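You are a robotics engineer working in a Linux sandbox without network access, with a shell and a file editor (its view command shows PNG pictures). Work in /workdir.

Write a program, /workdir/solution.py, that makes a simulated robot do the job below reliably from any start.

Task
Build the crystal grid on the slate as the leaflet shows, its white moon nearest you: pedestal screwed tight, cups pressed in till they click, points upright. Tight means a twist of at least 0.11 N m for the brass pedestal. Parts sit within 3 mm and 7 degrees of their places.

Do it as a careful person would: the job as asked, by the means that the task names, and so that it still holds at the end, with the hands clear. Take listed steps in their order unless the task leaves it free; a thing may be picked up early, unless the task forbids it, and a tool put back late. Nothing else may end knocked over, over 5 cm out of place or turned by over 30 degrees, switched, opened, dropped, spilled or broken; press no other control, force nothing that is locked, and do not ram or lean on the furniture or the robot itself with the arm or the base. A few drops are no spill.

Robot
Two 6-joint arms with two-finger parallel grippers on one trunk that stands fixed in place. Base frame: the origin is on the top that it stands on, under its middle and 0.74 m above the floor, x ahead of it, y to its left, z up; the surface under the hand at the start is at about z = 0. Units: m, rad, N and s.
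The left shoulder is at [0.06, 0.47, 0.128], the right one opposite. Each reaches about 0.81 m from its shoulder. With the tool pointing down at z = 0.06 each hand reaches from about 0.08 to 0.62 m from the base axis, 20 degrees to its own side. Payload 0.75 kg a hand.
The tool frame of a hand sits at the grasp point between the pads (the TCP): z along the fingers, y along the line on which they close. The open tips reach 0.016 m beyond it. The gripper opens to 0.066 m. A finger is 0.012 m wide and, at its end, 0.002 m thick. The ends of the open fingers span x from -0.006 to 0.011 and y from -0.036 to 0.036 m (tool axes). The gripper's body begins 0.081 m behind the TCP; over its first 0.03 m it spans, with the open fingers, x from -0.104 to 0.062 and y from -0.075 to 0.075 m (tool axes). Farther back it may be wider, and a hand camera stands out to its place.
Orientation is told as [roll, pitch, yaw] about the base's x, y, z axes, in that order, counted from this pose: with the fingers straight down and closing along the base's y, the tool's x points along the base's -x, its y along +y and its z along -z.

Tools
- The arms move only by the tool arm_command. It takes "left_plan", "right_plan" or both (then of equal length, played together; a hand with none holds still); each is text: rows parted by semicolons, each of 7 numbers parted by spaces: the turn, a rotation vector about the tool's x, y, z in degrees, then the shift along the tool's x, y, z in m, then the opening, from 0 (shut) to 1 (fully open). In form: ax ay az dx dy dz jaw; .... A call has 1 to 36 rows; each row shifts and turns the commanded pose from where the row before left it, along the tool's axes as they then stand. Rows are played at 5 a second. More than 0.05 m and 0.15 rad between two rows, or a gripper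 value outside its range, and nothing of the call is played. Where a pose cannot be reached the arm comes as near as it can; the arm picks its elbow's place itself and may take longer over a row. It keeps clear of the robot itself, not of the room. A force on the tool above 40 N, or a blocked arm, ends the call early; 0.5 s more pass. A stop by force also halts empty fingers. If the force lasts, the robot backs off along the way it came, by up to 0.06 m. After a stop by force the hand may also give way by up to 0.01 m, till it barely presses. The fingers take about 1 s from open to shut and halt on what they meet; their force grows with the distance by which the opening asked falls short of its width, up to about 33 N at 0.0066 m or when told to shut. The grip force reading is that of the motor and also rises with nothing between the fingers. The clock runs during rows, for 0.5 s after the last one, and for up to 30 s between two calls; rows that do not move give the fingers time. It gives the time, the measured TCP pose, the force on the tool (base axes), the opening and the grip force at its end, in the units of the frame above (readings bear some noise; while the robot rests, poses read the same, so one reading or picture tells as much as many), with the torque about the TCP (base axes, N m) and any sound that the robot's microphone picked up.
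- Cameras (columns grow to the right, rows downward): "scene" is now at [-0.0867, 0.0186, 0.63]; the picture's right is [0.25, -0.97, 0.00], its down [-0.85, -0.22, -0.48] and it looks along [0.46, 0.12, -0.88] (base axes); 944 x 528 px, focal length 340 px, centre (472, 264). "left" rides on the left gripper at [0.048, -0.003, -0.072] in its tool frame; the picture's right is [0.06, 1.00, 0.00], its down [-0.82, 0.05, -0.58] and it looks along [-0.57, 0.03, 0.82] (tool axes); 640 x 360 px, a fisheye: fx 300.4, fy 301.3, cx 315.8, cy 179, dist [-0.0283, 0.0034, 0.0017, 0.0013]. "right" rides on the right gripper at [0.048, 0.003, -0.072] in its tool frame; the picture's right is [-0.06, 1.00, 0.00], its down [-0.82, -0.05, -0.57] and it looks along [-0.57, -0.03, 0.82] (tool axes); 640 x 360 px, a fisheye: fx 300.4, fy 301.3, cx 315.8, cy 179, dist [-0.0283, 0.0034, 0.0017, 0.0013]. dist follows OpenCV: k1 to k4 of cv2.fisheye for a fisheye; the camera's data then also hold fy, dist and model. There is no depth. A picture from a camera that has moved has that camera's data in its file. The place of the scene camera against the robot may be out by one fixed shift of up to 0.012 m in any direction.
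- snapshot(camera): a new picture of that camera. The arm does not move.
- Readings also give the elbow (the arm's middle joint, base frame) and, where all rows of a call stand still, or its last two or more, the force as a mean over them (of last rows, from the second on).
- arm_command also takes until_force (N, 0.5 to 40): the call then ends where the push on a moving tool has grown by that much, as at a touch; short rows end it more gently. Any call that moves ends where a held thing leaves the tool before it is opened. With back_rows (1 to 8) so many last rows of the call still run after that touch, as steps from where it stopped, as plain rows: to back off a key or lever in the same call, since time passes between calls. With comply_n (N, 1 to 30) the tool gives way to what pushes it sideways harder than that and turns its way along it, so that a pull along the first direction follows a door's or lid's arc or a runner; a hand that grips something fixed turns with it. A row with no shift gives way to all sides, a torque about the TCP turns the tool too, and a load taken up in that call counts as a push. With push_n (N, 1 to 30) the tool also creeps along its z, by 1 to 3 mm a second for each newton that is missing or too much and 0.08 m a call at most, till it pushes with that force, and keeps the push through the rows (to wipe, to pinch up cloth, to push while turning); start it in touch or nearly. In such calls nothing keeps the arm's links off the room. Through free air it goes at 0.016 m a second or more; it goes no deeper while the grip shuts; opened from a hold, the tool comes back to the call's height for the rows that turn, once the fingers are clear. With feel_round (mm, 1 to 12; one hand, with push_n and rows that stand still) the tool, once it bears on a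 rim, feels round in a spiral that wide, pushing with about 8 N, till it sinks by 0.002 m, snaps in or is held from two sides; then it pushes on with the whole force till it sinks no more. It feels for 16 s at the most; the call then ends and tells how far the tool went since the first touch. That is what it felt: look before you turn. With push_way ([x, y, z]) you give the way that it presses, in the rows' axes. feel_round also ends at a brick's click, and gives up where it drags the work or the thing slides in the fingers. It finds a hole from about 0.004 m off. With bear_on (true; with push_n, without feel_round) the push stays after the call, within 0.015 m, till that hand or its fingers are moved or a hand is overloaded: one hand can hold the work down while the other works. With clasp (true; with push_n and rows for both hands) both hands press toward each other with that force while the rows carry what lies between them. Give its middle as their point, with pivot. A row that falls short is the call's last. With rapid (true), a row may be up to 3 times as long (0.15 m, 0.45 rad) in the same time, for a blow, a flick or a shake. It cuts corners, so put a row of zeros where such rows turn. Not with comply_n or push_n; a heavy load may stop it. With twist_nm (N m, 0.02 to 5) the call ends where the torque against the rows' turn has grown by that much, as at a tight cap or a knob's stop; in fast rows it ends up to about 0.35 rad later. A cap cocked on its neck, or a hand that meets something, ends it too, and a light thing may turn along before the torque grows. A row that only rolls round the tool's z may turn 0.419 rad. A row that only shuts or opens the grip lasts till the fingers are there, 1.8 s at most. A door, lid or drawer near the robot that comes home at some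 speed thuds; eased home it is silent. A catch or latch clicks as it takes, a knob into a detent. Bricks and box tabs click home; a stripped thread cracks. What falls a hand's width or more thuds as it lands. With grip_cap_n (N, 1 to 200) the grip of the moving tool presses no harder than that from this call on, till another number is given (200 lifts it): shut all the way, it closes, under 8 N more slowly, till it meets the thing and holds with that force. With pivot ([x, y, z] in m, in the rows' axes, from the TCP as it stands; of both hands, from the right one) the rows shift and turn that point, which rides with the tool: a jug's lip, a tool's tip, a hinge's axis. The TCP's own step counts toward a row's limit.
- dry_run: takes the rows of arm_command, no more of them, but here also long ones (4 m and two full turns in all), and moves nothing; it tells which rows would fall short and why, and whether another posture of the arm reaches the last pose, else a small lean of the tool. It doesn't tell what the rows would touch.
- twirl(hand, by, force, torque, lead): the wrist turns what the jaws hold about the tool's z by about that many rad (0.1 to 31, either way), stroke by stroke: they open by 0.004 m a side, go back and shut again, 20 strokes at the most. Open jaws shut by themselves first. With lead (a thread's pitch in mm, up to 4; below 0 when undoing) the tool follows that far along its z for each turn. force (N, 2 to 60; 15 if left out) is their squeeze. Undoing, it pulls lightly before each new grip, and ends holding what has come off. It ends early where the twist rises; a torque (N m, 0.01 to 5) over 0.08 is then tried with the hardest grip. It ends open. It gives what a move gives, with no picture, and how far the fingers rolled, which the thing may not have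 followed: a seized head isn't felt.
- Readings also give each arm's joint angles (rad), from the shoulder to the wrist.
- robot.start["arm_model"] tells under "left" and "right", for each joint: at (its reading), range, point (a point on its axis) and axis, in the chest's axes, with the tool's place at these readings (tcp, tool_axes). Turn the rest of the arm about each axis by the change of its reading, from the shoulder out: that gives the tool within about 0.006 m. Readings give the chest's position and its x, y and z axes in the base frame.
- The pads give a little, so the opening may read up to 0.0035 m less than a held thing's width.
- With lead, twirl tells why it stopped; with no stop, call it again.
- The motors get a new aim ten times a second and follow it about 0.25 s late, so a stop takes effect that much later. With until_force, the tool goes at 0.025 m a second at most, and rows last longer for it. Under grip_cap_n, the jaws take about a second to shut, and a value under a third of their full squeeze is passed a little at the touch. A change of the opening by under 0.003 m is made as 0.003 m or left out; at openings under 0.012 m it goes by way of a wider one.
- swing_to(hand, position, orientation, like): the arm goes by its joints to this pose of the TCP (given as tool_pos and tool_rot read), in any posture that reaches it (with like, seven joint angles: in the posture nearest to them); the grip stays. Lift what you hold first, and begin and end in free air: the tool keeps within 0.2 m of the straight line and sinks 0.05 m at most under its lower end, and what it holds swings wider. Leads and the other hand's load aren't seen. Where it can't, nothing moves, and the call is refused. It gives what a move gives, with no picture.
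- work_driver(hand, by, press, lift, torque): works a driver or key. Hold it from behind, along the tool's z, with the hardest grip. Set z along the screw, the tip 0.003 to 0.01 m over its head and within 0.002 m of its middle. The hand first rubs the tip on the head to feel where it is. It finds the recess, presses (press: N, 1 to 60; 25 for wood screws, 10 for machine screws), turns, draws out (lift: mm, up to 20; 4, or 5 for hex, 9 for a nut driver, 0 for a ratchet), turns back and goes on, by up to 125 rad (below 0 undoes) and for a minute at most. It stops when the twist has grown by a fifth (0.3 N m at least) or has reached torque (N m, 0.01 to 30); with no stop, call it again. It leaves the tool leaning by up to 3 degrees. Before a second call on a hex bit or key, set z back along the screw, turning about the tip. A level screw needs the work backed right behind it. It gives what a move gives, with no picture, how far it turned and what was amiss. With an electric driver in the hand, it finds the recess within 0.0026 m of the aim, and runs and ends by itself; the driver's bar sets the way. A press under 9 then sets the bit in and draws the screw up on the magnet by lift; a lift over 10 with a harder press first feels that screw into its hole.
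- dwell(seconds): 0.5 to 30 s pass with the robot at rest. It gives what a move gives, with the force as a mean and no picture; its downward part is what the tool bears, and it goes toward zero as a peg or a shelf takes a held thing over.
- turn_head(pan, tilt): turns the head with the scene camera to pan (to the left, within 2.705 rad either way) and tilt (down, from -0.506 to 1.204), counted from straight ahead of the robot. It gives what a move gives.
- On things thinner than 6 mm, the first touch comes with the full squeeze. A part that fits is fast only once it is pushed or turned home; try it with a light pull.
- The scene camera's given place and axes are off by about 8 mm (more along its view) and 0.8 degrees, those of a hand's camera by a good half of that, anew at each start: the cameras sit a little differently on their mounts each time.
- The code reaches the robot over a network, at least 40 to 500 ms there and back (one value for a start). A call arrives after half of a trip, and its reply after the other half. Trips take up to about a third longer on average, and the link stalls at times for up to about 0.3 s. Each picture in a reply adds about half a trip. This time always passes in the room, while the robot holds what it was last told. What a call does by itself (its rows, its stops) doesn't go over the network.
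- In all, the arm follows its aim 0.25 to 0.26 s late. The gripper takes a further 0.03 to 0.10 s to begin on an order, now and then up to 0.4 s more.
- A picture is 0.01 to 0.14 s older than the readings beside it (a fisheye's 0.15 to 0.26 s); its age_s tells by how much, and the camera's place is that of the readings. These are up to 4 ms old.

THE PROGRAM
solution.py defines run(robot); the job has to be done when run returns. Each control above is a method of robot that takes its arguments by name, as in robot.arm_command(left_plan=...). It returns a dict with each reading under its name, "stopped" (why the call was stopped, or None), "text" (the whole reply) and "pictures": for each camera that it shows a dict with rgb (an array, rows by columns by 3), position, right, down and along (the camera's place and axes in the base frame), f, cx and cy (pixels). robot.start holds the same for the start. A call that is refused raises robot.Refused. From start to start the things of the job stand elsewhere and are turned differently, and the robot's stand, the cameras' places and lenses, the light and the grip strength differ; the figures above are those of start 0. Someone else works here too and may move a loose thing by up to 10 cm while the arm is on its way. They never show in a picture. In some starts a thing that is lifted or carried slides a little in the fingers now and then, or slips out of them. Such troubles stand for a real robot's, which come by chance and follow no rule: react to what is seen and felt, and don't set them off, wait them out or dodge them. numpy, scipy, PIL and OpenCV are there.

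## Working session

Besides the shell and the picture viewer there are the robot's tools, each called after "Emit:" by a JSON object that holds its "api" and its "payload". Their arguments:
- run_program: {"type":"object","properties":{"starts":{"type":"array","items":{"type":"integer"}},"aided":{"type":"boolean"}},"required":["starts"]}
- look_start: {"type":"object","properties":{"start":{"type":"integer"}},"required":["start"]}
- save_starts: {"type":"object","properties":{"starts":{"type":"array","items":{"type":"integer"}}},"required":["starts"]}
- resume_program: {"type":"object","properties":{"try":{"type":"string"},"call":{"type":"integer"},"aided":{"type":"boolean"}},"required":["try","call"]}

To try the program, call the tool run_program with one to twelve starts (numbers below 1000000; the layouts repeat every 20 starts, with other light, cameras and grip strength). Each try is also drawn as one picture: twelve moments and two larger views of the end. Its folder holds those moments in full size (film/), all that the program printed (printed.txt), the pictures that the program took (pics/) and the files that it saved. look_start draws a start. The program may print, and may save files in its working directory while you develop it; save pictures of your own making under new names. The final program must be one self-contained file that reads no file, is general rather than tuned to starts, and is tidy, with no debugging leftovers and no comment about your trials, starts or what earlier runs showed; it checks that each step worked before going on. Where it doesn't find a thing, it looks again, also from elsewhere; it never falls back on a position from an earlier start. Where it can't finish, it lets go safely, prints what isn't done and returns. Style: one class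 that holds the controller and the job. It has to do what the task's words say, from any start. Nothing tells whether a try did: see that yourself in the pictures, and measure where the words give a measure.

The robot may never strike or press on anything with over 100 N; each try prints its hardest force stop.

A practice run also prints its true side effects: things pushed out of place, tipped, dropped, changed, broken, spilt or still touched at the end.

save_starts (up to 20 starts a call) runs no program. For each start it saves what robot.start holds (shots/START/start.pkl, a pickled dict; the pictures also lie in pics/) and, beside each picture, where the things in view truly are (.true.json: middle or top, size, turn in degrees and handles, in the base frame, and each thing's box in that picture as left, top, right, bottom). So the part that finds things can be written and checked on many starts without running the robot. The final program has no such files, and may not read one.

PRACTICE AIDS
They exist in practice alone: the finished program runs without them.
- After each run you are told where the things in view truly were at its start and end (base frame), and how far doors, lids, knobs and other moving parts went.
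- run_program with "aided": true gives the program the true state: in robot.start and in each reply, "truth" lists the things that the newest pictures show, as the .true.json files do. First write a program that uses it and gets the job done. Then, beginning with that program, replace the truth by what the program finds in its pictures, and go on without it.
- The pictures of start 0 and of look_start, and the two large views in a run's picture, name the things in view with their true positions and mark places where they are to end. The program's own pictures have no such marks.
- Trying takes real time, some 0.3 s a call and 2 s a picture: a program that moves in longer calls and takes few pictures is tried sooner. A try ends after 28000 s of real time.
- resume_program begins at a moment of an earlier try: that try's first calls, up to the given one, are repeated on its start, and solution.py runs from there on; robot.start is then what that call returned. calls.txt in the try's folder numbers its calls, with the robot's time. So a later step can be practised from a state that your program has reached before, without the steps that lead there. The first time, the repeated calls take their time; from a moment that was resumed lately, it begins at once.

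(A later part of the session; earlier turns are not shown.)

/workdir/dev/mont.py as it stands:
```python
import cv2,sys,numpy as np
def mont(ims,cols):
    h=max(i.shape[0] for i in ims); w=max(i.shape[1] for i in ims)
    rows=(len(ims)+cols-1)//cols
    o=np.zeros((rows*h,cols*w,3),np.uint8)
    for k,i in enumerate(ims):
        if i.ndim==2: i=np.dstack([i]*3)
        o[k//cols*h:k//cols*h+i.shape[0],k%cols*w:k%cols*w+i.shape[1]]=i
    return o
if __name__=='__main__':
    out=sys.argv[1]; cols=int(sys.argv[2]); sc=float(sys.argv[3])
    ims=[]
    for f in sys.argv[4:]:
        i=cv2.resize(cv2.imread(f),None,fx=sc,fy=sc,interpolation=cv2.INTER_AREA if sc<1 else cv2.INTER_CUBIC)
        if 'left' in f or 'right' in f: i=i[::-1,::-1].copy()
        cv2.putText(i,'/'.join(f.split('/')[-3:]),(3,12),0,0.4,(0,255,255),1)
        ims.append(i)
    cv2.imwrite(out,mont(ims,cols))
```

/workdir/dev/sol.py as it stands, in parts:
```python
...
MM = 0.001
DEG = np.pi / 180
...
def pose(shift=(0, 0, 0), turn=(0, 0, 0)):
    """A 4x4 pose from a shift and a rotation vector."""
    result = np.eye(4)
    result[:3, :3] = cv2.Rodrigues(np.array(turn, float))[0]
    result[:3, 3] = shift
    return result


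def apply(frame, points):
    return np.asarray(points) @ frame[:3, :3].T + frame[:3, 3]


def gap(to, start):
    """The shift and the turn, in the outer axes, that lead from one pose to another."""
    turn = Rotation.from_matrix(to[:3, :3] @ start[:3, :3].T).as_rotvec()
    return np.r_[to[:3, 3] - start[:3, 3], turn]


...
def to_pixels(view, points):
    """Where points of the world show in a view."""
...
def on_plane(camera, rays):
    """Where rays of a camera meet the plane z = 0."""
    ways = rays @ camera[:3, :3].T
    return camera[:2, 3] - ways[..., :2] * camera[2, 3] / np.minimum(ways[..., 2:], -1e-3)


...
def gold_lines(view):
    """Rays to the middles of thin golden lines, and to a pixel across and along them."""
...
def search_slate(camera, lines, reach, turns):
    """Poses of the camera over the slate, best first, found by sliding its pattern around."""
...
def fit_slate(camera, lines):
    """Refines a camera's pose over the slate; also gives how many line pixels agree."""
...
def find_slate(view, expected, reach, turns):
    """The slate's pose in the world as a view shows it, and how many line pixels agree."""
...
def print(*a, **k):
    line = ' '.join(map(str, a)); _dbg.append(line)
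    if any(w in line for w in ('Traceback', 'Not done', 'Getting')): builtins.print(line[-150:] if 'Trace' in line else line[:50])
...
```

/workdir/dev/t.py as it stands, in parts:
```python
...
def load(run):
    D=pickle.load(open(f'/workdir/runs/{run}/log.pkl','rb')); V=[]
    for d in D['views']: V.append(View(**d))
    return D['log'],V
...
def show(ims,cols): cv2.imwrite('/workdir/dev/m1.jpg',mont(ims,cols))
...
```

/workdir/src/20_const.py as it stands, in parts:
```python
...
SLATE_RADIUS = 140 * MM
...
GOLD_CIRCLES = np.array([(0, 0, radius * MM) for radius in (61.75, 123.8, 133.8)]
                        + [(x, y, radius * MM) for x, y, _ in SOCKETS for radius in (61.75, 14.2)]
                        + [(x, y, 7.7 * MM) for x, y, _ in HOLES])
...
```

```bash
cd /workdir; sed -n 271,530p src/60_job.py
```

```text
        self.settle(arm, raised(goal, shape.entry + 2.5 * MM), 1.2 * MM if shape.rolls else 0.6 * MM)
        self.say('lined up', arm, goal) #DBG
        return goal

    def height_over(self, arm, goal):
        return self.tool(arm)[2, 3] - goal[2, 3]

    def sink(self, arm, goal):
        """Lets the part down into its seat, and rocks it where it catches on the rim."""
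        shape, height, catches = arm.part.shape, self.height_over(arm, goal), 0
        while height > shape.sunk:
            aim = max(height - 4 * MM, -MM) - catches * 1.5 * MM
            self.move(arm, raised(goal, aim), speed=0.015, free=False)
            self.say('sink', arm, goal) #DBG
            if self.height_over(arm, goal) > height - MM:
                if height < 7 * MM:
                    return
                catches += 1
                if catches > 3:
                    raise Setback("it does not go into its seat")
                low = raised(goal, height - (2 + catches) * MM)
                rocking = [np.r_[SPOKES[3 * k % 12] * catches * 0.7 * MM, UP * 3 * DEG * (-1) ** k]
                           for k in range(8)]
                self.move(arm, *(nudge(low, step) for step in rocking), low, free=False)
                self.say('rock', arm, goal) #DBG
            height = self.height_over(arm, goal)

    def let_go(self, arm):
        arm.part = None
        self.press(arm, self.tool(arm), 0)
        self.grip(arm, self.width(arm) + 15 * MM)

    def screw_down(self, arm):
        """Turns the pedestal clockwise, stroke by stroke, till the twist shows that it is tight."""
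        twists = []
        for _ in range(7):
            self.play(arm, [np.r_[arm.aim[:5], 2.8]] * 2)
            self.track_slate(self.look(arm))
            goal = self.around_pedestal(arm)
            self.move(arm, goal, speed=0.05)
            self.settle(arm, goal)
            self.grip(arm, 0)
            if self.width(arm) < PEDESTAL.top[1] - 6 * MM:
                raise Setback("the fingers missed it")
            while arm.angles[5] > -2.55:
                rising = len(twists) > 8 and max(twists[-2:]) > np.median(twists) + 0.06
                goal = nudge(goal, np.r_[0, 0, 0, 0, 0, -0.05 if rising else -0.21])
                goal[:2, 3] = (goal[:2, 3] + self.tool(arm)[:2, 3]) / 2
                self.move(arm, raised(goal, self.height_over(arm, goal) - 2 * MM), free=False)
                twists.append(self.readings[arm.name + "_ft_torque"][2])
                if rising and np.mean(twists[-2:]) > np.median(twists) + 0.19:
                    print(twists[-30:], np.median(twists)) #DBG
                    self.say('tight', arm, goal) #DBG
                    return self.let_go(arm)
            self.say('stroke', arm, goal) #DBG
            self.let_go(arm)
        raise Setback("it does not get tight")

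    def around_pedestal(self, arm):
        height = PEDESTAL.seated + PEDESTAL.top[0] + PADS[2] + 1.5 * MM
        return hand_pose(apply(self.slate, UP * height), yaw_of(self.tool(arm)))

    def in_seat(self, part, where, slack=3 * MM):
        miss = where[:3, 3] - (self.slate @ part.seat)[:3, 3]
        return norm(miss) < slack and (part.shape.rolls or tilt_of(where) < 7 * DEG)

    def inspect(self, arm, part):
        """Draws the hand back and looks whether the part sits in its seat."""
        self.move(arm, self.ease(arm, drawn_back(self.tool(arm), 0.05)), speed=0.07, rest=2)
        view = self.tinted(self.look(arm), part)
        self.track_slate(view)
        where, score = search_part([view], part.shape, [self.slate @ part.seat],
                                   grid(1.2 * MM, 5 * MM, 5 * MM, 0), spread((2, 2, 0.3), 1))
        print('  PUT', gap(where, self.slate @ part.seat) * U, '%.2f %.2f' % (score, cover([view], part.shape, where)[0])); self.tag(what='put', where=where) #DBG
        if score < FAIR_LIKENESS or not self.in_seat(part, where):
            raise Setback("it is not seen in its seat")

    # ------------------------------------------------------------ the job

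    def carrier(self, part):
        return next((arm for arm in self.arms.values() if arm.part is part), None)

    def fetch(self, part):
        """Finds a part and, unless it is in its seat already, lifts it; gives the arm at work."""
        self.scout([part])
        arm = self.arms["left" if part.where[1, 3] > 0 else "right"]
        if part.setbacks % 3 == 2 and abs(part.where[1, 3]) < SLATE_RADIUS:
            arm = self.other(arm)
        self.park(self.other(arm))
        views = self.study(arm, part)
        seated = self.in_seat(part, part.where, (6 if part.shape is PEDESTAL else 2.5) * MM)
        if not seated or (part.shape.fastens and not part.fixed):
            part.fixed = False
            self.pick(arm, part, views)
        return arm

    def place(self, arm):
        """Puts the held part into its seat and lets go of it."""
        part, goal = arm.part, self.line_up(arm)
        clicks = self.clicks
        self.sink(arm, goal)
        for force in (12, 18, 24, 30):
            if part.shape is CUP and self.clicks == clicks:
                self.press(arm, raised(goal, MM), force - 3, force)
                self.say('press %d' % force, arm, goal) #DBG
        part.where = self.slate @ part.seat
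        self.let_go(arm)
        if part.shape is CUP and self.clicks == clicks:
            raise Setback("it did not click")
        part.fixed = part.shape.fastens

    def install(self, part):
        """Brings a part from wherever it is now into its seat, and fastens it there."""
        arm = self.carrier(part) or self.fetch(part)
        arm.tries += 1
        if arm.part and (arm.tries > 3 or by_its_ends(part.shape, arm.held)):
            self.set_down(arm)
            raise Setback("it needs a new grip")
        if arm.part and not part.shape.rolls and pitch_of(arm.held) > MOST_PITCH:
            self.hand_over(arm)
            arm = self.other(arm)
        if arm.part:
            self.place(arm)
        elif part.shape is PEDESTAL:
            arm.opening = PEDESTAL.top[1] + 13 * MM
            self.travel(arm, raised(self.around_pedestal(arm), 35 * MM))
        if part.shape is PEDESTAL:
            self.screw_down(arm)
        self.inspect(arm, part)

    def back_off(self, arm):
        """Takes a hand away from what it may be touching."""
        if not arm.parked:
            if not arm.part:
                self.grip(arm, max(arm.opening, self.width(arm) + 15 * MM))
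            goal = (raised if arm.part else drawn_back)(self.tool(arm), 0.05)
            if lean_of(goal) < MOST_LEAN:
                goal = self.ease(arm, goal)
            if self.solve(arm, goal, arm.angles) is not None:
                self.move(arm, goal, speed=0.06, free=False)
            if not arm.aim_known:
                self.swing(arm, arm.angles)

    def recover(self):
        """Frees the hands after a setback and, unless they still hold the part, looks around."""
        for arm in sorted(self.arms.values(), key=lambda arm: arm.part is not None):
            self.back_off(arm)
            if not arm.part:
                self.park(arm)
        if not any(arm.part for arm in self.arms.values()):
            self.survey()

    def get_ready(self):
        """Finds the slate, calibrates the arms, and finds the parts and what stands around them."""
        for arm in self.arms.values():
            self.swing(arm, self.posture(arm, self.parking(arm)))
        self.call("turn_head", pan=0.0, tilt=1.1)
        self.head.foot = np.eye(4)
        view = self.look()
        slate, agreeing = find_slate(view, pose((0.25, 0, -TABLE_LEVEL)), 0.25, np.arange(-10, 10) * 3 * DEG)
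        print(agreeing, slate[:3, 3] / MM) #DBG
        if agreeing < 250:
            raise Setback("the slate is not to be seen")
        self.head.foot, view.pose = inv(slate), inv(slate) @ view.pose
        self.head.grey = view.grey = slate_grey(view)
        if sample(colour_match(view, "white"), to_pixels(view, MOON)).mean() < 0.1:
            raise Setback("the slate's moon is not nearest to the robot")
        self.leaflet = find_leaflet(view)
        print('leaflet', self.leaflet.min(axis=0) / MM, self.leaflet.max(axis=0) / MM) #DBG
        base = inv(pose((*slate[:2, 3], -TABLE_LEVEL), UP * yaw_of(slate)))
        for arm in self.arms.values():
            arm.foot = base
            self.calibrate(arm)
            self.move(arm, self.parking(arm), rest=2)
            arm.parked = True
        self.survey()
        self.scout(self.parts)
        self.note_fixtures(base)
        self.share_out_seats()

    def note_fixtures(self, base):
        """Notes the robot's mast and feet, and the racks under the rows of parts."""
        mast = [apply(base, 0.035 * SPOKES + UP * height) for height in np.arange(0, 0.4, 0.01)]
        feet = [apply(base, disc(radius, height) + arm.chain.points[0] * (1, 1, 0))
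                for arm in self.arms.values() for radius, height in ((0.1, 0.02), (0.07, 0.08))]
        racks = [disc(20 * MM, one.shape.rack) + between * (1, 1, 0)
                 for one, other in itertools.combinations_with_replacement(self.parts, 2)
                 if one.shape is other.shape and norm(gap(one.where, other.where)[:3]) < 0.09
                 for between in np.linspace(one.where[:3, 3], other.where[:3, 3], 5)]
        points = np.vstack(mast + feet + racks)
        self.fixtures = points[np.unique(np.round(points / (2 * MM)), axis=0, return_index=True)[1]]

    def share_out_seats(self):
        """Among parts that are alike, gives each the seat that makes the ways shortest."""
        places = [part.where for part in self.parts]
        ways = [[norm(other.where[:2, 3] - part.seat[:2, 3]) ** 2 + 9 * (other.name != part.name)
                 for other in self.parts] for part in self.parts]
        for part, index in zip(self.parts, linear_sum_assignment(ways)[1]):
            part.where = places[index]

    def next_part(self):
        """Of the first step that isn't done: a part that is in hand or astray, or a near one."""
        waiting = [part for part in self.parts if not part.done]
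        busy = sum(arm.side for arm in self.arms.values() if not arm.parked)
        return min((part for part in waiting if part.shape is waiting[0].shape), default=None, key=lambda part: (
            not self.carrier(part), not part.strayed, part.where is None or part.where[1, 3] * busy < 0))

    def give_up(self):
        """Empties and parks the hands as far as that works, and tells what is left to do."""
        for step in (self.back_off, self.set_down, self.park):
            for arm in self.arms.values():
                try:
                    if arm.part or step != self.set_down:
                        step(arm)
                except Setback as setback:
                    print(f"Clearing the {arm.name} hand: {setback}.")
        print("Not done:", ", ".join(part.name for part in self.parts if not part.done))

    def build(self):
        for _ in range(3):
            try:
                self.get_ready()
                break
            except Setback as setback:
                print(f"Getting ready: {setback}.")
        else:
            return self.give_up()
        self.work()

    def work(self):
        upset = False
        while part := self.next_part():
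            self.now = part.name; print('==', part.name, len(self.log)) #DBG
            try:
                if upset:
                    upset = False
                    self.recover()
                    continue
                self.install(part)
                part.done = True
                if not self.next_part():
                    self.survey()
            except Setback as setback:
                print(f"The {part.name}: {setback}.")
                part.setbacks, part.strayed, upset = part.setbacks + 1, True, True
                if part.setbacks > 9:
                    return self.give_up()


def run(robot):
    CrystalGrid(robot).build()
```

```bash
cd /workdir; cat src/35_see.py src/40_hand.py
```

```text
# ---------------------------------------------------------------- seeing the parts

def make_shape(name, profile, sides=48, rolls=False, fastens=False, topples=0, **measures):
    """The edges of a solid with so many sides around a profile of (radius, height) in mm."""
    profile = np.array(profile, float)
    radius, height = profile.max(axis=0)
    body = cv2.fillPoly(np.zeros((256, 128), np.uint8), [np.round(4 * profile).astype(int)], 1)
    line = np.vstack([np.linspace(a, b, int(norm(b - a) / 2) + 2)[:-1]
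                      for a, b in zip(profile, profile[1:])] + [profile[-1]])
    turn = np.arange(49) * 2 * np.pi / 48
    stretch = np.cos(np.pi / sides) / np.cos(turn % (2 * np.pi / sides) - np.pi / sides)
    ring = np.c_[stretch * np.cos(turn), stretch * np.sin(turn), 0 * turn]
    mesh = (line[:, None, :1] * ring + (line[:, None, 1:] - height / 2) * UP) * MM
    faces = unit(np.cross(mesh[1:, 1:] - mesh[:-1, :-1], mesh[1:, :-1] - mesh[:-1, 1:]))
    level = mesh[1:-1, :-1], mesh[1:-1, 1:], faces[:-1], faces[1:]
    upright = mesh[:-1, :-1], mesh[1:, :-1], faces, np.roll(faces, 1, axis=1)
    starts, ends, near, far = (np.vstack([a.reshape(-1, 3), b.reshape(-1, 3)])
                               for a, b in zip(level, upright))
    return SimpleNamespace(middles=(starts + ends) / 2, spans=ends - starts, faces=np.array([near, far]),
                           sharp=(near * far).sum(axis=1) < np.cos(25 * DEG), body=cv2.erode(body, None),
                           skin=np.random.default_rng(0).permutation(mesh[:, :-1].reshape(-1, 3)),
                           name=name, sides=sides, rolls=rolls, fastens=fastens, topples=topples, radius=radius * MM, height=height * MM,
                           **{key: np.multiply(value, MM) for key, value in measures.items()})


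def in_sight(view, points):
    """Which points lie within a view and clear of its own fingers."""
    pixels = to_pixels(view, points)
    seen = ((pixels > 2) & (pixels < np.array(view.rgb.shape[1::-1]) - 3)).all(axis=-1)
    seen &= unit(points - view.pose[:3, 3]) @ view.pose[:3, 2] > np.cos(62 * DEG)
    if view.tool is None:
        return seen
    eye, local = (apply(inv(view.tool), p) / MM for p in (view.pose[:3, 3], points))
    at_tips = eye + (local - eye) * (FINGER_TIPS / MM - eye[2]) / np.maximum(local[..., 2:] - eye[2], 1)
    ahead, aside = at_tips[..., 0], np.abs(at_tips[..., 1]) - view.width / MM / 2
    return seen & ~((aside > np.maximum(-0.36 * ahead - 2, -1)) & (ahead < np.maximum(12 - 0.6 * aside, -18))
                    & (np.abs(local[..., 1]) > view.width / MM / 2 - 1))


def outline(view, shape, where):
    """The edges that a part shows in a view: their middles, ways across and lengths."""
    rays = unit(apply(inv(where), view.pose[:3, 3]) - shape.middles)
    near, far = (shape.faces * rays).sum(axis=2) > 0
    drawn = (near != far) | (shape.sharp & near)
    middles, spans, rays = shape.middles[drawn], shape.spans[drawn], rays[drawn]
    along = np.where(shape.sharp[drawn, None], spans, np.cross(rays, shape.faces[:, drawn].sum(axis=0)))
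    across = unit(np.cross(along, rays))
    lengths = np.abs((np.cross(across, rays) * spans).sum(axis=1))
    path = middles[:, None] + rays[:, None] * np.geomspace(1.5, 50, 16)[:, None] * MM
    in_body = np.stack([norm(path[..., :2], axis=2), path[..., 2] + shape.height / 2], axis=2) * 4 / MM
    clear = ~sample(shape.body, in_body).any(axis=1) | (shape.sides == 6)
    middles, across = apply(where, middles), across @ where[:3, :3].T
    return middles[clear], across[clear], lengths[clear]


def edge_strength(view, points, across):
    """How sharply a view's colour changes at points: across an edge, and in all."""
    pixels = to_pixels(view, points)
    along = np.cross(across, points - view.pose[:3, 3])
    y, x = np.moveaxis(unit(to_pixels(view, points + MM * along) - pixels), -1, 0)
    xx, xy, yy = np.moveaxis(sample(view.contrast, pixels), -1, 0)
    return np.sqrt(np.abs(xx * x * x - 2 * xy * x * y + yy * y * y)), np.sqrt(xx + yy)


def likeness(views, shape, where, shifts=np.zeros((1, 3))):
    """For each shift of a part, the share of its edges that the views bear out."""
    agreeing, expected = 0, 0
    for view in views:
        middles, across, lengths = outline(view, shape, where)
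        crossing, total = edge_strength(view, middles + shifts[:, None], across)
        seen = lengths * in_sight(view, middles)
        agreeing += (crossing / (total + 1e-6)) ** 16 * total / (total + FAINT_EDGE) @ seen
        expected += seen.sum() + 0.2 * (lengths - seen).sum()
    return agreeing / expected


def fit_part(views, shape, where, doubt):
    """Draws a part's outline onto the edges in the views; doubt is the covariance of its pose."""
    start, steps = where, np.linspace(-1, 1, 41)
    for slack in np.array([1.2, 1.0, 0.8, 0.6, 0.5, 0.4, 0.3, 0.3]) * MM:
        stiffness, pull = inv(doubt), inv(doubt) @ gap(start, where)
        for view in views:
            middles, across, lengths = outline(view, shape, where)
            coarseness = max(1.0, norm(where[:3, 3] - view.pose[:3, 3]) / 0.1)
            offsets = steps * 3 * slack * coarseness
            strength = edge_strength(view, middles + offsets[:, None, None] * across, across)[0]
            before, here, after = strength[:-2], strength[1:-1], strength[2:]
            peaks = (here > before) & (here >= after)
            merit = peaks * here ** 2 / (here ** 2 + (4 * FAINT_EDGE) ** 2) / (1 + 9 * steps[1:-1, None] ** 2)
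            best = merit.argmax(axis=0), np.arange(len(middles))
            bulge = np.maximum(2 * here - before - after, 1e-9)
            miss = offsets[1:-1][best[0]] + ((after - before) / bulge / 2)[best] * np.diff(offsets)[0]
            weight = merit[best] ** 2 * lengths * in_sight(view, middles) / (0.5 * coarseness) ** 2 / MM ** 3
            jacobian = np.c_[across, np.cross(middles - where[:3, 3], across)]
            stiffness = stiffness + jacobian.T * weight @ jacobian
            pull = pull + jacobian.T * weight @ miss
        where = nudge(where, np.linalg.solve(stiffness, pull))
    return where


def spread(shifts, turns, axes=np.eye(4)):
    """A pose's covariance from its doubt in mm along and in degrees about a frame's axes."""
    root = np.kron(np.eye(2), axes[:3, :3]) * np.r_[np.full(3, MM) * shifts, np.full(3, DEG) * turns]
    return root @ root.T


def contrast_of(rgb):
    """The products xx, xy and yy of a picture's relative slopes in brightness and hue."""
    dx, dy = (cv2.Sobel(blur(rgb, 0.9), cv2.CV_32F, i, 1 - i) / 8 / (blur(rgb, 6) + 12) for i in (1, 0))
    dx, dy = (2.5 * slope - 1.5 * slope.mean(axis=2, keepdims=True) for slope in (dx, dy))
    return np.dstack([(a * b).mean(axis=2) for a, b in ((dx, dx), (dx, dy), (dy, dy))])


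def colour_match(view, colour):
    """How well each pixel of a view has a colour, from 0 to 1."""
    low, high = np.float32(COLOURS[colour]).T
    off = cv2.cvtColor(cv2.medianBlur(view.rgb, 5) / view.grey, cv2.COLOR_RGB2HSV) - (low + high) / 2
    off[..., 0] = wrap(off[..., 0], 360)
    return 1 / (1 + ((2 * off / (high - low)) ** 12).sum(axis=2))


def cover(views, shape, where, shifts=np.zeros((1, 3))):
    """For each shift of a part, the mean of the views' tint within its outline."""
    tints = []
    for view in views:
        points = apply(where, 0.9 * shape.skin)
        cell = view.focal * shape.radius / 4 / norm(where[:3, 3] - view.pose[:3, 3])
        cells = np.round(to_pixels(view, points) / cell) @ (1, 1000)
        points = points[np.unique(cells, return_index=True)[1]]
        tints.append(sample(view.tint, to_pixels(view, points + shifts[:, None])))
    return np.hstack(tints).mean(axis=1)


def best_shifts(measure, views, shape, poses, shifts, count):
    """Gives each pose the shift that a measure rates best, and keeps so many of the best."""
    scores = np.array([measure(views, shape, where, shifts) for where in poses])
    ranking = np.argsort(-scores.max(axis=1))[:count]
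    return [pose(shifts[scores[index].argmax()]) @ poses[index] for index in ranking]


def search_part(views, shape, poses, shifts, doubt, count=2):
    """The pose, near one of these, whose edges the views bear out best, and its likeness."""
    fits = [fit_part(views, shape, where, doubt)
            for where in best_shifts(likeness, views, shape, poses, shifts, count)]
    return max(((where, likeness(views, shape, where)[0]) for where in fits), key=lambda fit: fit[1])


def spins(shape, where):
    """The pose turned about the part's axis in the ways that look different."""
    return [where @ pose(turn=UP * angle * DEG) for angle in np.arange(0, 360 / shape.sides, 7.5)]


def search_fallen_part(views, shape, position):
    """The pose and the likeness of a part that lies in any way near a position."""
    turns = [pose(turn=UP * heading) @ pose(turn=AHEAD * tilt)
             for tilt in np.arange(0, shape.topples + 1, 15) * DEG
             for heading in np.linspace(0, 2 * np.pi, int(22 * np.sin(tilt)) + 1, endpoint=False)]
    rough, = best_shifts(cover, views, shape, [pose(position) @ turn for turn in turns[::8]],
                         grid(5 * MM, 25 * MM, 25 * MM, 30 * MM), 1)
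    poses = best_shifts(cover, views, shape, [pose(rough[:3, 3]) @ turn for turn in turns],
                        grid(3 * MM, 9 * MM, 9 * MM, 9 * MM), 40)
    poses = [spun for where in poses for spun in spins(shape, where)[::2]]
    return search_part(views, shape, poses, grid(1.3 * MM, 4 * MM, 4 * MM, 4 * MM), spread(3, 8), 10)


def from_above(view, image, level):
    """A level grid of points over the table, and the values that an image of a view has there."""
    points = (grid(2 * MM, 0.36, 0.52, 0) + UP * level).reshape(361, -1, 3)
    return points, sample(image, to_pixels(view, points))


def find_blobs(view, shape):
    """The places, best first, where a view's tint shows a patch as large as a part."""
    points, tint = from_above(view, view.tint, shape.stored)
    patches = blur(tint, shape.radius / MM / 3) - blur(tint, shape.radius / MM * 1.5)
    peaks = (patches == cv2.dilate(patches, np.ones((11, 11)))) & (patches > 0.2)
    return points[peaks][np.argsort(-patches[peaks])[:8]]


def find_leaflet(view):
    """Points of the sheet that leans behind the slate; none where there is no such sheet."""
    points, white = from_above(view, colour_match(view, "white"), TABLE_LEVEL)
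    paper = points[(white > 0.5) & (points[..., 0] > SLATE_RADIUS)]
    if len(paper) < 2000:
        return np.zeros((0, 3))
    foot = paper[paper[:, 0] < np.percentile(paper[:, 0], 20)]
    right, left = np.percentile(foot[:, 1], [1, 99])
    sheet = grid(8 * MM, 0, (left - right) / 2 + 0.02, 0.15) + UP * 0.15
    return apply(pose((np.percentile(foot[:, 0], 2), (left + right) / 2, TABLE_LEVEL), LEFT * 0.45), sheet)


def ball_profile(radius):
    return [(radius * np.sin(a), radius - radius * np.cos(a)) for a in np.linspace(0, np.pi, 37)]


# In mm. top and waist: where the pads take a part along and across its axis, counted from its
# middle, and its width there. rack: the level on which it waits. stored and seated: the level of
# its middle there and on the slate. entry: how far it goes down into its seat.
PEDESTAL = make_shape("pedestal", [(0, 0), (14, 0), (14, 11.5), (8, 16), (8, 37), (16.8, 43),
                                   (16.8, 55), (14, 55), (14, 46), (0, 46)], fastens=True, topples=180,
                      top=(16, 34), waist=(-2, 16), rack=-16, stored=11, seated=27.5, entry=10, sunk=5.5)
CUP = make_shape("cup", [(0, 0), (4, 0), (4, 10), (11.85, 10), (11.85, 24), (9.5, 24), (9.5, 18), (0, 18)], fastens=True, topples=180,
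                 top=(8.5, 24), waist=(5, 24), rack=-3, stored=-0.7, seated=2, entry=10, sunk=4.5)
POINT = make_shape("point", [(0, 0), (11.55, 0), (11.55, 42), (1.2, 56), (0, 56)], sides=6, topples=135,
                   top=(4, 20), waist=(-18, 20), rack=-3, stored=13.5, seated=16.5, entry=11.5, sunk=3.5)
BALL = make_shape("ball", ball_profile(14.6), rolls=True,
                  top=(-1, 30), waist=(0, 30), rack=-9, stored=4.5, seated=25.6, entry=3, sunk=2)
AMETHYST = make_shape("amethyst", ball_profile(21.9), rolls=True,
                      top=(-3, 44), waist=(0, 44), rack=-9, stored=10.5, seated=72, entry=5, sunk=2)

# The leaflet's steps: the kind of part, its colours and their places.
STEPS = [(PEDESTAL, ["brass"], [0 * UP]),
         (CUP, ["brass"] * 6, HOLES),
         (POINT, ["pink", "white"] * 3, SOCKETS),
         (BALL, ["yellow", "orange", "red", "blue", "teal", "green"], HOLES),
         (AMETHYST, ["purple"], [0 * UP])]


class Setback(Exception):
    """A step did not work out."""


# ---------------------------------------------------------------- the hand

@functools.lru_cache
def hand_balls(opening):
    """Balls (x, y, z, radius) that fill the gripper and its wedge-like fingers, in the tool's frame."""
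    balls = [(x, y, -96, 20) for x in range(-90, 51, 20) for y in range(-60, 61, 20)]
    balls += [(52, y, -82, 22) for y in (-10, 10)]
    for back in np.r_[1:14:2, 17:34:4, 40:89:8]:
        radius = min(1 + 0.23 * back, 13.5)
        balls += [(PADS[0] / MM + x, side * (opening / MM / 2 + radius), FINGER_TIPS / MM - back, radius)
                  for x in np.linspace(-1, 1, 5) * (5 + 0.2 * back) for side in (-1, 1)]
    return np.array(balls) * MM


def gaps_between_hands(tool, opening, other_tool, other_opening):
    """How far each ball of one hand is from the other hand."""
    balls, others = hand_balls(opening), hand_balls(other_opening)
    distances = cdist(apply(tool, balls[:, :3]), apply(other_tool, others[:, :3]))
    return (distances - others[:, 3]).min(axis=1) - balls[:, 3]


def crowding(gaps):
    """What it costs to come as near to things as that."""
    return 0.01 * (np.maximum(4 - gaps / MM, 0) ** 2).sum()


def pitch_of(held):
    """The angle between the fingers and the axis of a part that they hold."""
    return tilt_of(FINGERS_DOWN @ held)


def ways_to_hold(shape, pitches, depths=(0,)):
    """Poses of a part in the tool's frame that have its sides squarely between the pads."""
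    rolls = np.arange(0, 360, 30 if shape is POINT else 15) * DEG
    return [pose(PADS + UP * depth, LEFT * pitch) @ FINGERS_DOWN
            @ pose(-UP * (shape.top if abs(pitch) < 45 * DEG else shape.waist)[0], UP * roll)
            for pitch, roll, depth in itertools.product(pitches, rolls, depths)]


def ways_to_pinch():
    """Poses of a part in the tool's frame that have its two ends between the pads."""
    return [pose(PADS, AHEAD * side * 90 * DEG) @ pose(turn=UP * roll * DEG)
            for side in (-1, 1) for roll in range(0, 360, 10)]


def by_its_ends(shape, held):
    return not shape.rolls and abs(held[1, 2]) > 0.8


def grasp_of(shape, held):
    """Where along its axis the pads should have a part that they hold so, and its width there."""
    if by_its_ends(shape, held):
        return 0, shape.height
    return shape.top if pitch_of(held) < 45 * DEG else shape.waist


def awkwardness(shape, held):
    """What it costs to hold a part so: by its ends, askew, by two edges, or with the very tips."""
    if by_its_ends(shape, held):
        return 6
    askew = np.interp(pitch_of(held) / DEG, (0, 20, 40, 70, 85, 110), (0, 0.5, 5, 5, 1.5, 0.7))
    by_edges = shape is POINT and np.sin(3 * np.arctan2(held[1, 0], held[1, 1])) ** 2
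    off_the_pads = norm(apply(held, UP * grasp_of(shape, held)[0]) - PADS)
    return askew * (not shape.rolls) + by_edges + 0.25 * off_the_pads / MM


def tools_at(position, point=PADS):
    """Tool poses, turned and leant in many ways, that have a point of theirs at a position."""
    return [hand_pose(position, yaw * DEG) @ pose(turn=LEFT * lean * DEG) @ pose(-point)
            for yaw in range(0, 360, 15) for lean in range(-36, 37, 6)]
```

```bash
cd /workdir; cat dev/build.sh dev/res.sh dev/hook.py dev/full.py dev/x1.py dev/x2.py dev/sum.sh dev/ed.py dev/t.py dev/f15.py; ls runs
```

```text
#!/bin/bash
# usage: build.sh [experiment file]
cd /workdir
cat src/*.py dev/hook.py > dev/sol.py
if [ -n "$1" ]; then cat dev/sol.py $1 > solution.py; else cat src/*.py | grep -v '#DBG' > solution.py; fi
python3 -c "import solution"
#!/bin/bash
# res.sh run call [extra experiment file]
cd /workdir; (echo "RESUME = ('$1', $2)"; echo "def experiment(j): j.work()"; [ -n "$3" ] && cat $3) > dev/res.py; dev/build.sh dev/res.py

import pickle, time, traceback, io, builtins
np.set_printoptions(precision=1, suppress=True, linewidth=200)
U = np.array([1e3] * 3 + [180 / np.pi] * 3)
RESUME = None
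_dbg = []
def print(*a, **k):
    line = ' '.join(map(str, a)); _dbg.append(line)
    if any(w in line for w in ('Traceback', 'Not done', 'Getting')): builtins.print(line[-150:] if 'Trace' in line else line[:50])
SHAPES = {s.name: s for s, _, _ in STEPS}
def dumps(x):
    f = io.BytesIO()
    class P(pickle.Pickler):
        def persistent_id(self, o): return o.name if isinstance(o, SimpleNamespace) and hasattr(o, 'skin') else None
    P(f).dump(x); return f.getvalue()
def loads(b):
    class P(pickle.Unpickler):
        def persistent_load(self, n): return SHAPES[n]
    return P(io.BytesIO(b)).load()
class Dev(CrystalGrid):
    def __init__(self, robot):
        self.log = []; self.views = []
        if RESUME is None: return super().__init__(robot)
        self.restore(*RESUME); self.robot = robot; self.readings.update(robot.start)
    def restore(self, run, call, D=None):
        D = D or pickle.load(open(f'/workdir/runs/{run}/log.pkl', 'rb')); self.log = D['log'][:call]; self.views = []
        CrystalGrid.__init__(self, SimpleNamespace(start=pickle.load(open('/workdir/shots/0/start.pkl', 'rb'))))
        for e in self.log: self.readings.update(e['o'])
        old = loads(D['log'][call]['before'] if call < len(D['log']) and 'before' in D['log'][call] else D['last'] if 'last' in D else self.log[-1]['state'])
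        for n, a in self.arms.items(): old['arms'][n] = SimpleNamespace(**{**vars(a), **vars(old['arms'][n])})
        for p, q in zip(old.get('parts', []), self.parts): vars(p).update({**vars(q), **vars(p)})
        vars(self).update(old); vars(self).update(D.get('big', {}))
    def call(self, control, **k):
        before = dumps(self.state())
        o = super().call(control, **k)
        self.log.append(dict(control=control, k=k, o={a: b for a, b in o.items() if a != 'pictures'}, before=before))
        ex = [l for l in o['text'].split('\n') if not l.startswith(('left_', 'right_', 'chest', 'clock', 'head pan', 'taken', 'left joints', 'right joints'))]
        if ex or o.get('stopped'): print('  [%d]' % len(self.log), control, ex)
        return o
    def state(self): return {a: b for a, b in vars(self).items() if a not in ('robot', 'log', 'views', 'readings', 'fixtures', 'leaflet')}
    def look(self, arm=None):
        v = super().look(arm)
        self.views.append(dict(call=len(self.log), name=arm.name if arm else 'scene',
            png=cv2.imencode('.png', v.rgb.astype(np.uint8))[1], **{a: b for a, b in vars(v).items() if np.size(b) < 1000}))
        return v
    def say(self, t, arm, g):
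        r, n = self.readings, arm.name
        print('%4d %5.0fs' % (len(self.log), r['clock']), t, gap(self.tool(arm), g) * U, 'F', r[n + '_force'], r[n + '_ft_torque'][2], 'w %.1f' % (self.width(arm) * 1e3), r[n + '_grasp_force'])
    def tag(self, **k):
        if self.views: self.views[-1].update(k, part=getattr(self, 'now', None))
    def truth(self, name): return [t for t in self.readings.get('truth', []) if name in t['name']]
    def save(self): pickle.dump(dict(log=self.log, views=self.views, last=dumps(self.state()), big=dict(fixtures=self.fixtures, leaflet=self.leaflet)), open('log.pkl', 'wb'))
def run(robot):
    job = Dev(robot)
    try: experiment(job)
    except BaseException: print(traceback.format_exc())
    finally:
        job.save(); open('dbg.txt', 'w').write('\n'.join(_dbg) + '\n')
DROPS = {}
def _play(self, arm, aims):
    f = getattr(self, 'drop_now', None)
    if f is None or not arm.part: return CrystalGrid.play(self, arm, aims)
    self.drop_now = None
    real = self.call; n = [0]
    def call(control, **k):
        key = arm.name + '_plan'; rows = k[key].split('; '); cut = int(f * len(rows))
        rows = [r if i < cut else r.rsplit(' ', 1)[0] + ' %.3f' % ((self.width(arm) + 9 * MM) / FULL_OPENING) for i, r in enumerate(rows)]
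        del self.call
        return real(control, **{key: '; '.join(rows)})
    print('DROP', arm.part.name, '%.2f' % f, len(self.log))
    self.call = call
    CrystalGrid.play(self, arm, aims)
    CrystalGrid.play(self, arm, [arm.aim])
def _travel(self, arm, goal, **k):
    if arm.part and DROPS.get(arm.part.name):
        if not getattr(arm.part, 'dropped', False):
            self.drop_now = DROPS[arm.part.name].pop(0); arm.part.dropped = True
    return CrystalGrid.travel(self, arm, goal, **k)
Dev.play, Dev.travel = _play, _travel
def only(j, n):
    """work till n more parts are done"""
    goal = sum(p.done for p in j.parts) + n; nxt = CrystalGrid.next_part
    Dev.next_part = lambda s: None if sum(p.done for p in s.parts) >= goal else nxt(s)
    j.work()
def experiment(j): j.build()
def experiment(j): only(j,1)
_inst = CrystalGrid.install
def install(s, p):
    if p.setbacks > 3: raise KeyboardInterrupt
    _inst(s, p)
Dev.install = install
def experiment(j):
    rng = np.random.default_rng(int(abs(j.readings['left_tool_pos'][0]) * 1e4) + int(j.readings['pictures']['scene']['rgb'].sum()))
    for p in j.parts:
        if rng.random() < dict(cup=0.45, point=0.3, pedestal=0.4, ball=0.12, amethyst=0.4)[p.shape.name]: DROPS.setdefault(p.name, []).append(rng.uniform(0.1, 0.8))
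    j.build()
#!/bin/bash
for r in "$@"; do echo "#### $r"; grep -E "^(DROP|The |Getting|Clearing|Not done|Trace)|STUDY|SLID|handover|gone|stopped|STOP" /workdir/runs/$r/dbg.txt | sed -E 's/^(Not done).*/\1/; s/ +/ /g; s/^ held.*\| //; s/(handover cost [0-9.]+ pitch [0-9]+ [0-9]+).*/\1/' | cut -c1-110 | uniq -c | sed -E 's/^ +1 //'; done
def sub(p,*pairs):
    p='/workdir/'+p; s=open(p).read()
    for a,b in pairs:
        assert s.count(a)==1,(s.count(a),a)
        s=s.replace(a,b)
    open(p,'w').write(s)
def fun(p,name,text):
    """replace a function/method by new text"""
    import re
    p='/workdir/'+p; s=open(p).read()
    m=re.search(r'^( *)def '+name+r'\(',s,re.M); n=len(m.group(1))
    e=re.compile(r'\n+ {0,%d}[^ \n]'%n).search(s,m.end())
    e=e.start() if e else len(s.rstrip('\n'))
    open(p,'w').write(s[:m.start()]+text.strip('\n')+s[e:] if text else s[:m.start()].rstrip('\n')+s[e:])
import sys,pickle; sys.path.insert(0,'/workdir/dev')
from sol import *
import sol
from mont import mont
np.set_printoptions(precision=2,suppress=True,linewidth=200)
U=np.array([1e3]*3+[180/np.pi]*3)
def load(run):
    D=pickle.load(open(f'/workdir/runs/{run}/log.pkl','rb')); V=[]
    for d in D['views']: V.append(View(**d))
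    return D['log'],V
class View(SimpleNamespace):
    def __getattr__(s,k):
        if k=='rgb': s.rgb=cv2.imdecode(s.png,1).astype(np.float32); return s.rgb
        if k=='contrast': s.contrast=contrast_of(s.rgb); return s.contrast
        raise AttributeError(k)
def zoom(v,p,half,n=400,pts=(),gain=1.4,text=''):
    a=unit(np.array(p)-v.pose[:3,3]); r=unit(np.cross(a,v.pose[:3,1]*(1 if v.bend is not None else -1))); d=np.cross(a,r); g=np.linspace(-half,half,n)
    P=p+g[None,:,None]*r+g[:,None,None]*d; uv=to_pixels(v,P).astype(np.float32)
    im=np.clip(cv2.remap(v.rgb,uv[...,0],uv[...,1],cv2.INTER_CUBIC)*gain,0,255).astype(np.uint8)[...,::-1].copy()
    for Q,c in pts:
        w=np.array(Q).reshape(-1,3)-v.pose[:3,3]; w=w/(w@a)[:,None]*norm(p-v.pose[:3,3])
        for x,y in zip(w@r,w@d): cv2.circle(im,(int((x/half+1)/2*(n-1)*16),int((y/half+1)/2*(n-1)*16)),14,c,-1,cv2.LINE_AA,4)
    cv2.putText(im,text,(2,11),0,0.38,(0,255,255),1)
    return im
def show(ims,cols): cv2.imwrite('/workdir/dev/m1.jpg',mont(ims,cols))
def side(v,p,hw,z0,z1,k=8,gain=1.4):
    a=unit((np.array(p)-v.pose[:3,3])*[1,1,0]); r=np.cross(a,UP)
    P=np.array(p)+np.arange(-hw,hw,1/k)[None,:,None]*MM*r+np.arange(z1,z0,-1/k)[:,None,None]*MM*UP; uv=to_pixels(v,P).astype(np.float32)
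    im=np.clip(cv2.remap(v.rgb,uv[...,0],uv[...,1],cv2.INTER_CUBIC)*gain,0,255).astype(np.uint8)[...,::-1].copy()
    im[::3,::5*k]=(0,255,0); im[::5*k,::3]=(0,255,0); im[z1*k,:]=255; im[:,hw*k]=255
    return im

W = lambda x, y, z: np.array([x - 0.218, y + 0.0005, z - 0.025])
def over(v,shape,where,half=0.03,n=300,text='',gain=1.4):
    m=outline(v,shape,where)[0]; s=in_sight(v,m)
    return zoom(v,where[:3,3],half,n,[(m[s],(0,255,0)),(m[~s],(0,0,255))],gain,text)

from builtins import print
sol.print=print
np.set_printoptions(precision=1)
def job(run,call):
    j=Dev.__new__(Dev); j.restore(run,call); return j
from t import *
from scipy.optimize import least_squares
run='024_start5'
L,V=load(run); j=job(run,5); arm=j.arms['left']; S=[]; foot=arm.foot
for v in V[1:9]:
    q=job(run,v.call).arms['left'].angles
    s,n=find_slate(v,np.eye(4),0.06,np.arange(-2,3)*3*DEG); S.append((q,inv(s)@v.pose))
def res(x):
    arm.foot=nudge(np.eye(4),x[:6])@foot; arm.offsets=np.r_[0,x[6:11]]; arm.mount=nudge(arm.given_mount,x[11:])
    return np.array([gap(c@inv(arm.mount),j.tool(arm,q)) for q,c in S])
for k in (1,10):
    r=least_squares(lambda x:np.r_[x/ARM_DOUBT/k,(res(x)/np.repeat([0.15*MM,0.05*DEG],3)).ravel()],np.zeros(17))
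    print(2*r.cost,r.x*1e3); print(res(r.x)*U)
for n in ('left','right'):
  for run in ('024_start5','024_start6'):
    c=job(run,5).arms[n].chain; print(c.angles*10,c.axes[3:].ravel()*100,gap(c.tool@FINGERS_DOWN,np.eye(4))*U, gap(forward(c,np.array([1,0,1.5,0,1.5,0]))[0]@FINGERS_DOWN,np.eye(4))*U)
002_start0
003_start0
003_start1
003_start2
004_start3
005_start1
006_start1
007_start1
008_start1
009_start1
010_start1
011_start1
012_start1
013_start0
013_start2
013_start4
014_start0
014_start1
014_start11
014_start16
014_start2
014_start3
014_start4
014_start5
014_start6
014_start7
014_start8
014_start9
015_start9
016_start0
017_start0
018_start0
019_start1
019_start2
019_start3
019_start4
020_start3
021_start3
022_start3
023_start3
024_start10
024_start11
024_start12
024_start13
024_start14
024_start5
024_start6
024_start7
024_start8
024_start9
```

```bash
cd /workdir/dev; cat > f16.py <<'E'
from t import *
run='024_start5'
L,V=load(run)
ims=[]
for v in V[1:3]:
    lines=gold_lines(v); g=search_slate(v.pose,lines,0.06,np.arange(-4,5)*3*DEG)
    for c in g:
        c1,n1=fit_slate(c,lines); c2,n2=fit_slate(c1,lines); c3,n3=fit_slate(c2,lines)
        print(gap(v.pose@inv(c),np.eye(4))*U,n1,n2,n3,gap(v.pose@inv(c3),np.eye(4))*U)
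    s,n=find_slate(v,np.eye(4),0.06,np.arange(-2,3)*3*DEG)
    im=np.clip(v.rgb*1.3,0,255).astype(np.uint8)[...,::-1].copy()
    a=np.linspace(0,6.28,100)
    for x,y,r in GOLD_CIRCLES:
        P=apply(s,np.c_[x+r*np.cos(a),y+r*np.sin(a),0*a])
        for u in to_pixels(v,P): cv2.circle(im,tuple(np.round(u).astype(int)),1,(0,255,0),-1)
    ims.append(im); print(lines.shape)
show(ims,2)
E
python3 f16.py; grep -m30 -E "^(left|right) " ../runs/024_start5/dbg.txt; grep -m16 -E "^(left|right) " ../runs/024_start6/dbg.txt
```

```text
[ 4.  2.  0.  0. -0.  0.] 1282 1267 1266 [ 4.3  1.2  1.3  1.6 -1.3 -0.6]
[ 4.  2.  0. -0. -0. -3.] 1314 1271 1267 [ 4.3  1.2  1.3  1.6 -1.3 -0.6]
[ 4.  2.  0.  0. -0.  3.] 1269 1262 1266 [ 4.3  1.2  1.3  1.6 -1.3 -0.6]
[ 6.  2.  0. -0. -0. -6.] 1199 1295 1267 [ 4.3  1.2  1.3  1.6 -1.3 -0.6]
[ 6.  4. -0. -0. -0.  6.] 1143 1257 1265 [ 4.3  1.2  1.3  1.6 -1.4 -0.6]
[ 4. -8.  0. -0.  0. -9.] 3626 3631 3631 [  4.   -6.3 -10.2  -2.   -1.3  -0.6]
[ 6. -8.  0. -0. -0.  9.] 3626 3631 3631 [  4.   -6.3 -10.2  -2.   -1.3  -0.6]
[  6. -10.   0.  -0.   0. -12.] 936 3631 3631 [  4.   -6.3 -10.2  -2.   -1.3  -0.6]
[  6. -10.   0.   0.  -0.  12.] 1054 3629 3631 [  4.   -6.3 -10.2  -2.   -1.3  -0.6]
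(3, 4761, 3)
[ 2. -2.  0. -0. -0. -0.] 3251 3248 3248 [ 5.4 -5.7 -6.1 -2.9  0.2 -0.8]
[ 4. -4.  0. -0. -0. -3.] 3251 3248 3248 [ 5.4 -5.7 -6.1 -2.9  0.2 -0.8]
[-0. -2. -0. -0. -0.  3.] 3250 3248 3248 [ 5.4 -5.7 -6.1 -2.9  0.2 -0.8]
[ -4. -10.  -0.   0.   0.   6.] 731 3238 3248 [ 5.4 -5.7 -6.1 -2.9  0.2 -0.8]
[ -4. -12.   0.  -0.  -0.   9.] 656 706 3242 [ 5.4 -5.7 -6.1 -2.9  0.2 -0.8]
[ 6. -6.  0. -0. -0. -6.] 3249 3248 3248 [ 5.4 -5.7 -6.1 -2.9  0.2 -0.8]
[ -6. -10.   0.  -0.  -0.  12.] 610 686 857 [ 1.8 -7.5 -4.  -2.   0.3  1.4]
[ 8. -6.  0. -0.  0. -9.] 846 3249 3248 [ 5.4 -5.7 -6.1 -2.9  0.2 -0.8]
[  8.  -6.  -0.   0.   0. -12.] 667 3247 3248 [ 5.4 -5.7 -6.1 -2.9  0.2 -0.8]
(3, 4745, 3)
left 1271 [ 4.3  1.2  1.3  1.6 -1.3 -0.6] 0
left 3248 [ 5.4 -5.7 -6.1 -2.9  0.2 -0.8] 54
left 3797 [ -2.9  11.3 -12.7  -1.5   1.8   0.1] 1518
left 3823 [-0.6 11.  -9.6 -0.2 -1.   1. ] 3327
left 3122 [-6.1 -0.2 -0.9  0.6  2.  -0.6] 3327
left 3115 [ 1.  -5.9 -7.  -2.4 -1.8  0.8] 3327
left 1334 [-10.8  -4.   -8.9  -1.    0.   -1.1] 3327
left 1466 [-10.5  -3.6 -15.3  -1.1  -1.9   0.1] 3327
left 1338 [ 4.3  1.3  1.1  1.6 -1.4 -0.7] 0
left 3229 [ 5.4 -5.7 -6.3 -2.9  0.3 -0.8] 53
left 3794 [ -3.4  11.8 -12.2  -1.5   1.7   0.2] 1515
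left 3870 [-0.1 11.1 -9.7 -0.2 -1.1  1. ] 3463
left 3159 [-5.5 -0.5 -0.7  0.6  1.9 -0.6] 3463
left 3105 [ 0.9 -6.1 -7.  -2.5 -1.6  0.9] 3463
left 1314 [-10.3  -3.9  -9.4  -1.   -0.   -1.1] 3463
left 1401 [-10.5  -3.6 -15.3  -1.3  -1.7   0.1] 3463
left 1264 [ 4.3  1.2  1.2  1.6 -1.2 -0.7] 0
left 3292 [ 5.4 -6.  -6.2 -2.9  0.1 -0.8] 54
left 3759 [ -3.1  11.9 -12.3  -1.5   1.8   0.2] 1555
left 3907 [ 0.1 10.2 -9.6 -0.3 -1.2  1. ] 3337
left 3120 [-5.7 -0.3 -0.8  0.6  1.8 -0.7] 3337
left 3084 [ 1.1 -5.6 -6.8 -2.4 -1.8  0.8] 3337
left 1347 [-9.8 -3.  -9.2 -0.8 -0.  -1. ] 3337
left 1454 [-10.2  -3.2 -14.4  -1.2  -1.8   0.1] 3337
left 3267 [ -6.1 -22.1  -3.8   1.3  -2.9  -1. ] 2
left 3307 [-0.5  3.1  1.5 -0.2  0.1  0. ] 3
left 3994 [ 0.7  0.7 -0.2  0.6 -0.1 -0. ] 6
left 4098 [-0.  -0.4  0.1 -0.  -0.   0. ] 8
left 3313 [ 0.3 -0.4 -0.2  0.  -0.1 -0. ] 14
left 3175 [-0.5  0.1 -0.3  0.1  0.1 -0.1] 19
left 1632 [ 0.1 -0.1 -0.5  0.1 -0.  -0. ] 23
left 1617 [-0.8  0.2 -0.4  0.1  0.1 -0.2] 33
right 4165 [ -9.7 -24.2  -2.3  -1.3  -2.3   1.2] 1
right 3253 [-3.9 -1.7 -1.  -0.2  0.6 -0.2] 3
right 3921 [ 0.5  0.3  0.1  0.2  0.  -0.1] 6
right 4028 [ 0.2  0.2 -0.1 -0.  -0.1  0.1] 14
right 3157 [-0.1  0.   0.  -0.1 -0.  -0. ] 15
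right 3143 [-0.6  0.  -0.   0.   0.   0.1] 21
right 1626 [ 0.2 -0.1  0.6  0.  -0.1 -0.1] 32
right 1648 [ 0.2 -0.1  0.1  0.  -0.1 -0. ] 34
```

View /workdir/dev/m1.jpg

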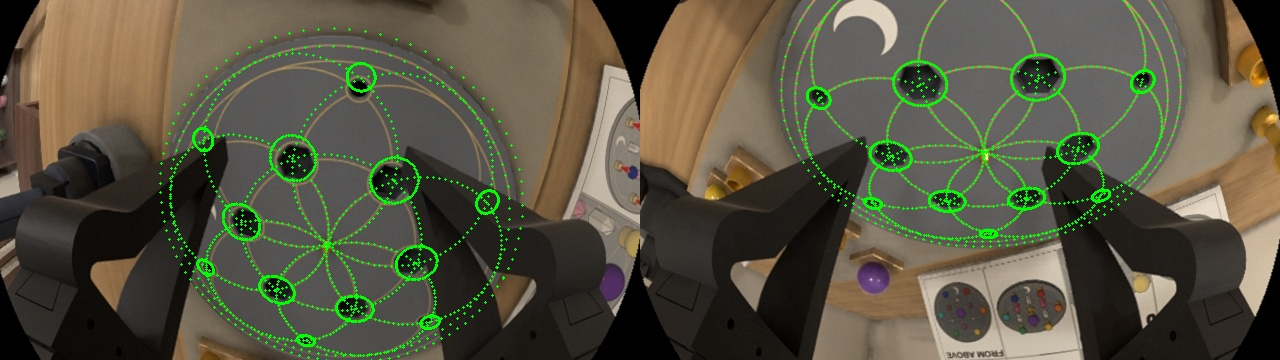

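```bash
cd /workdir/dev; cat > f17.py <<'E'
from t import *
import time
for run in ('024_start7','024_start12','024_start9'):
    L,V=load(run); out=[]
    for v in V:
        w=getattr(v,'what',None)
        if w in ('put','scene') or v.call<40:
            lines=gold_lines(v)
            c=v.pose
            if v.call<40 or w=='scene': c=search_slate(v.pose,lines,0.06 if v.call>5 else .3,[0])[0]; c=fit_slate(c,lines)[0]
            c,n=fit_slate(c,lines)
            near=(norm(on_plane(c,lines[0]),axis=1)<SLATE_RADIUS-3*MM).sum()
            out.append('%s%d/%.2f'%((w or 'c')[0],n,n/near))
    print(' '.join(out))
E
python3 f17.py
```

```text
c2134/0.93 c3884/0.91 c3162/0.89 c3895/0.91 c4028/0.93 c3068/0.91 c3176/0.90 c1770/0.84 c1788/0.79 c4213/0.90 c3259/0.89 c4034/0.91 c4025/0.94 c3070/0.89 c3217/0.89 c1700/0.81 c1703/0.78 s2134/0.94 p3027/0.89 s1950/0.89 p2052/0.77 s1868/0.87 s1870/0.86 p1544/0.81 p2764/0.82 p2327/0.73 p2030/0.74 p2338/0.75 s1473/0.75 p2376/0.83 s1426/0.74 p1794/0.70 s1371/0.72 p1803/0.73 s1316/0.71 s1307/0.70 s1308/0.70 p2364/0.75 p2209/0.63 p2268/0.71 p1177/0.79 p1444/0.70 p1990/0.67 p1830/0.79 p1469/0.74 p1070/0.77 p1761/0.67 s1173/0.72
c1163/0.91 c4129/0.91 c3251/0.87 c3981/0.90 c4056/0.93 c3304/0.91 c3240/0.88 c1631/0.81 c1665/0.80 c3294/0.89 c3181/0.89 c3776/0.90 c3944/0.93 c3084/0.90 c3121/0.90 c1741/0.84 c1594/0.77 s1149/0.91 p3094/0.86 s1023/0.86 p2752/0.82 s934/0.81 p2234/0.76 s916/0.81 p2398/0.74 p2512/0.80 p2169/0.75 p1986/0.74 p1878/0.72 p2458/0.69 s607/0.64 p2007/0.77 p2438/0.75 p2367/0.68 p2296/0.70 s407/0.51 p2056/0.74 p1696/0.68 p1450/0.78 p1145/0.80 p1498/0.72 p1856/0.70 p1745/0.70 s474/0.60
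c1751/0.92 c3381/0.90 c3131/0.89 c3876/0.91 c3952/0.93 c3241/0.92 c3100/0.90 c1522/0.83 c1422/0.78 c3850/0.91 c3160/0.89 c3816/0.91 c3828/0.94 c2962/0.90 c3114/0.91 c1773/0.84 c1741/0.79 s1753/0.92 s1780/0.92 p2991/0.87 s1622/0.88 p2250/0.79 p2399/0.81 p2615/0.81 p2392/0.79 p2243/0.77 p1881/0.75 s1194/0.75 p2148/0.74 p2309/0.80 p2063/0.72 p2350/0.73 p2265/0.65 p2172/0.74 p1070/0.77 p1438/0.70 p1946/0.70 p1929/0.82 p1519/0.73 p1242/0.80 s903/0.66 p1694/0.69 s927/0.71
```

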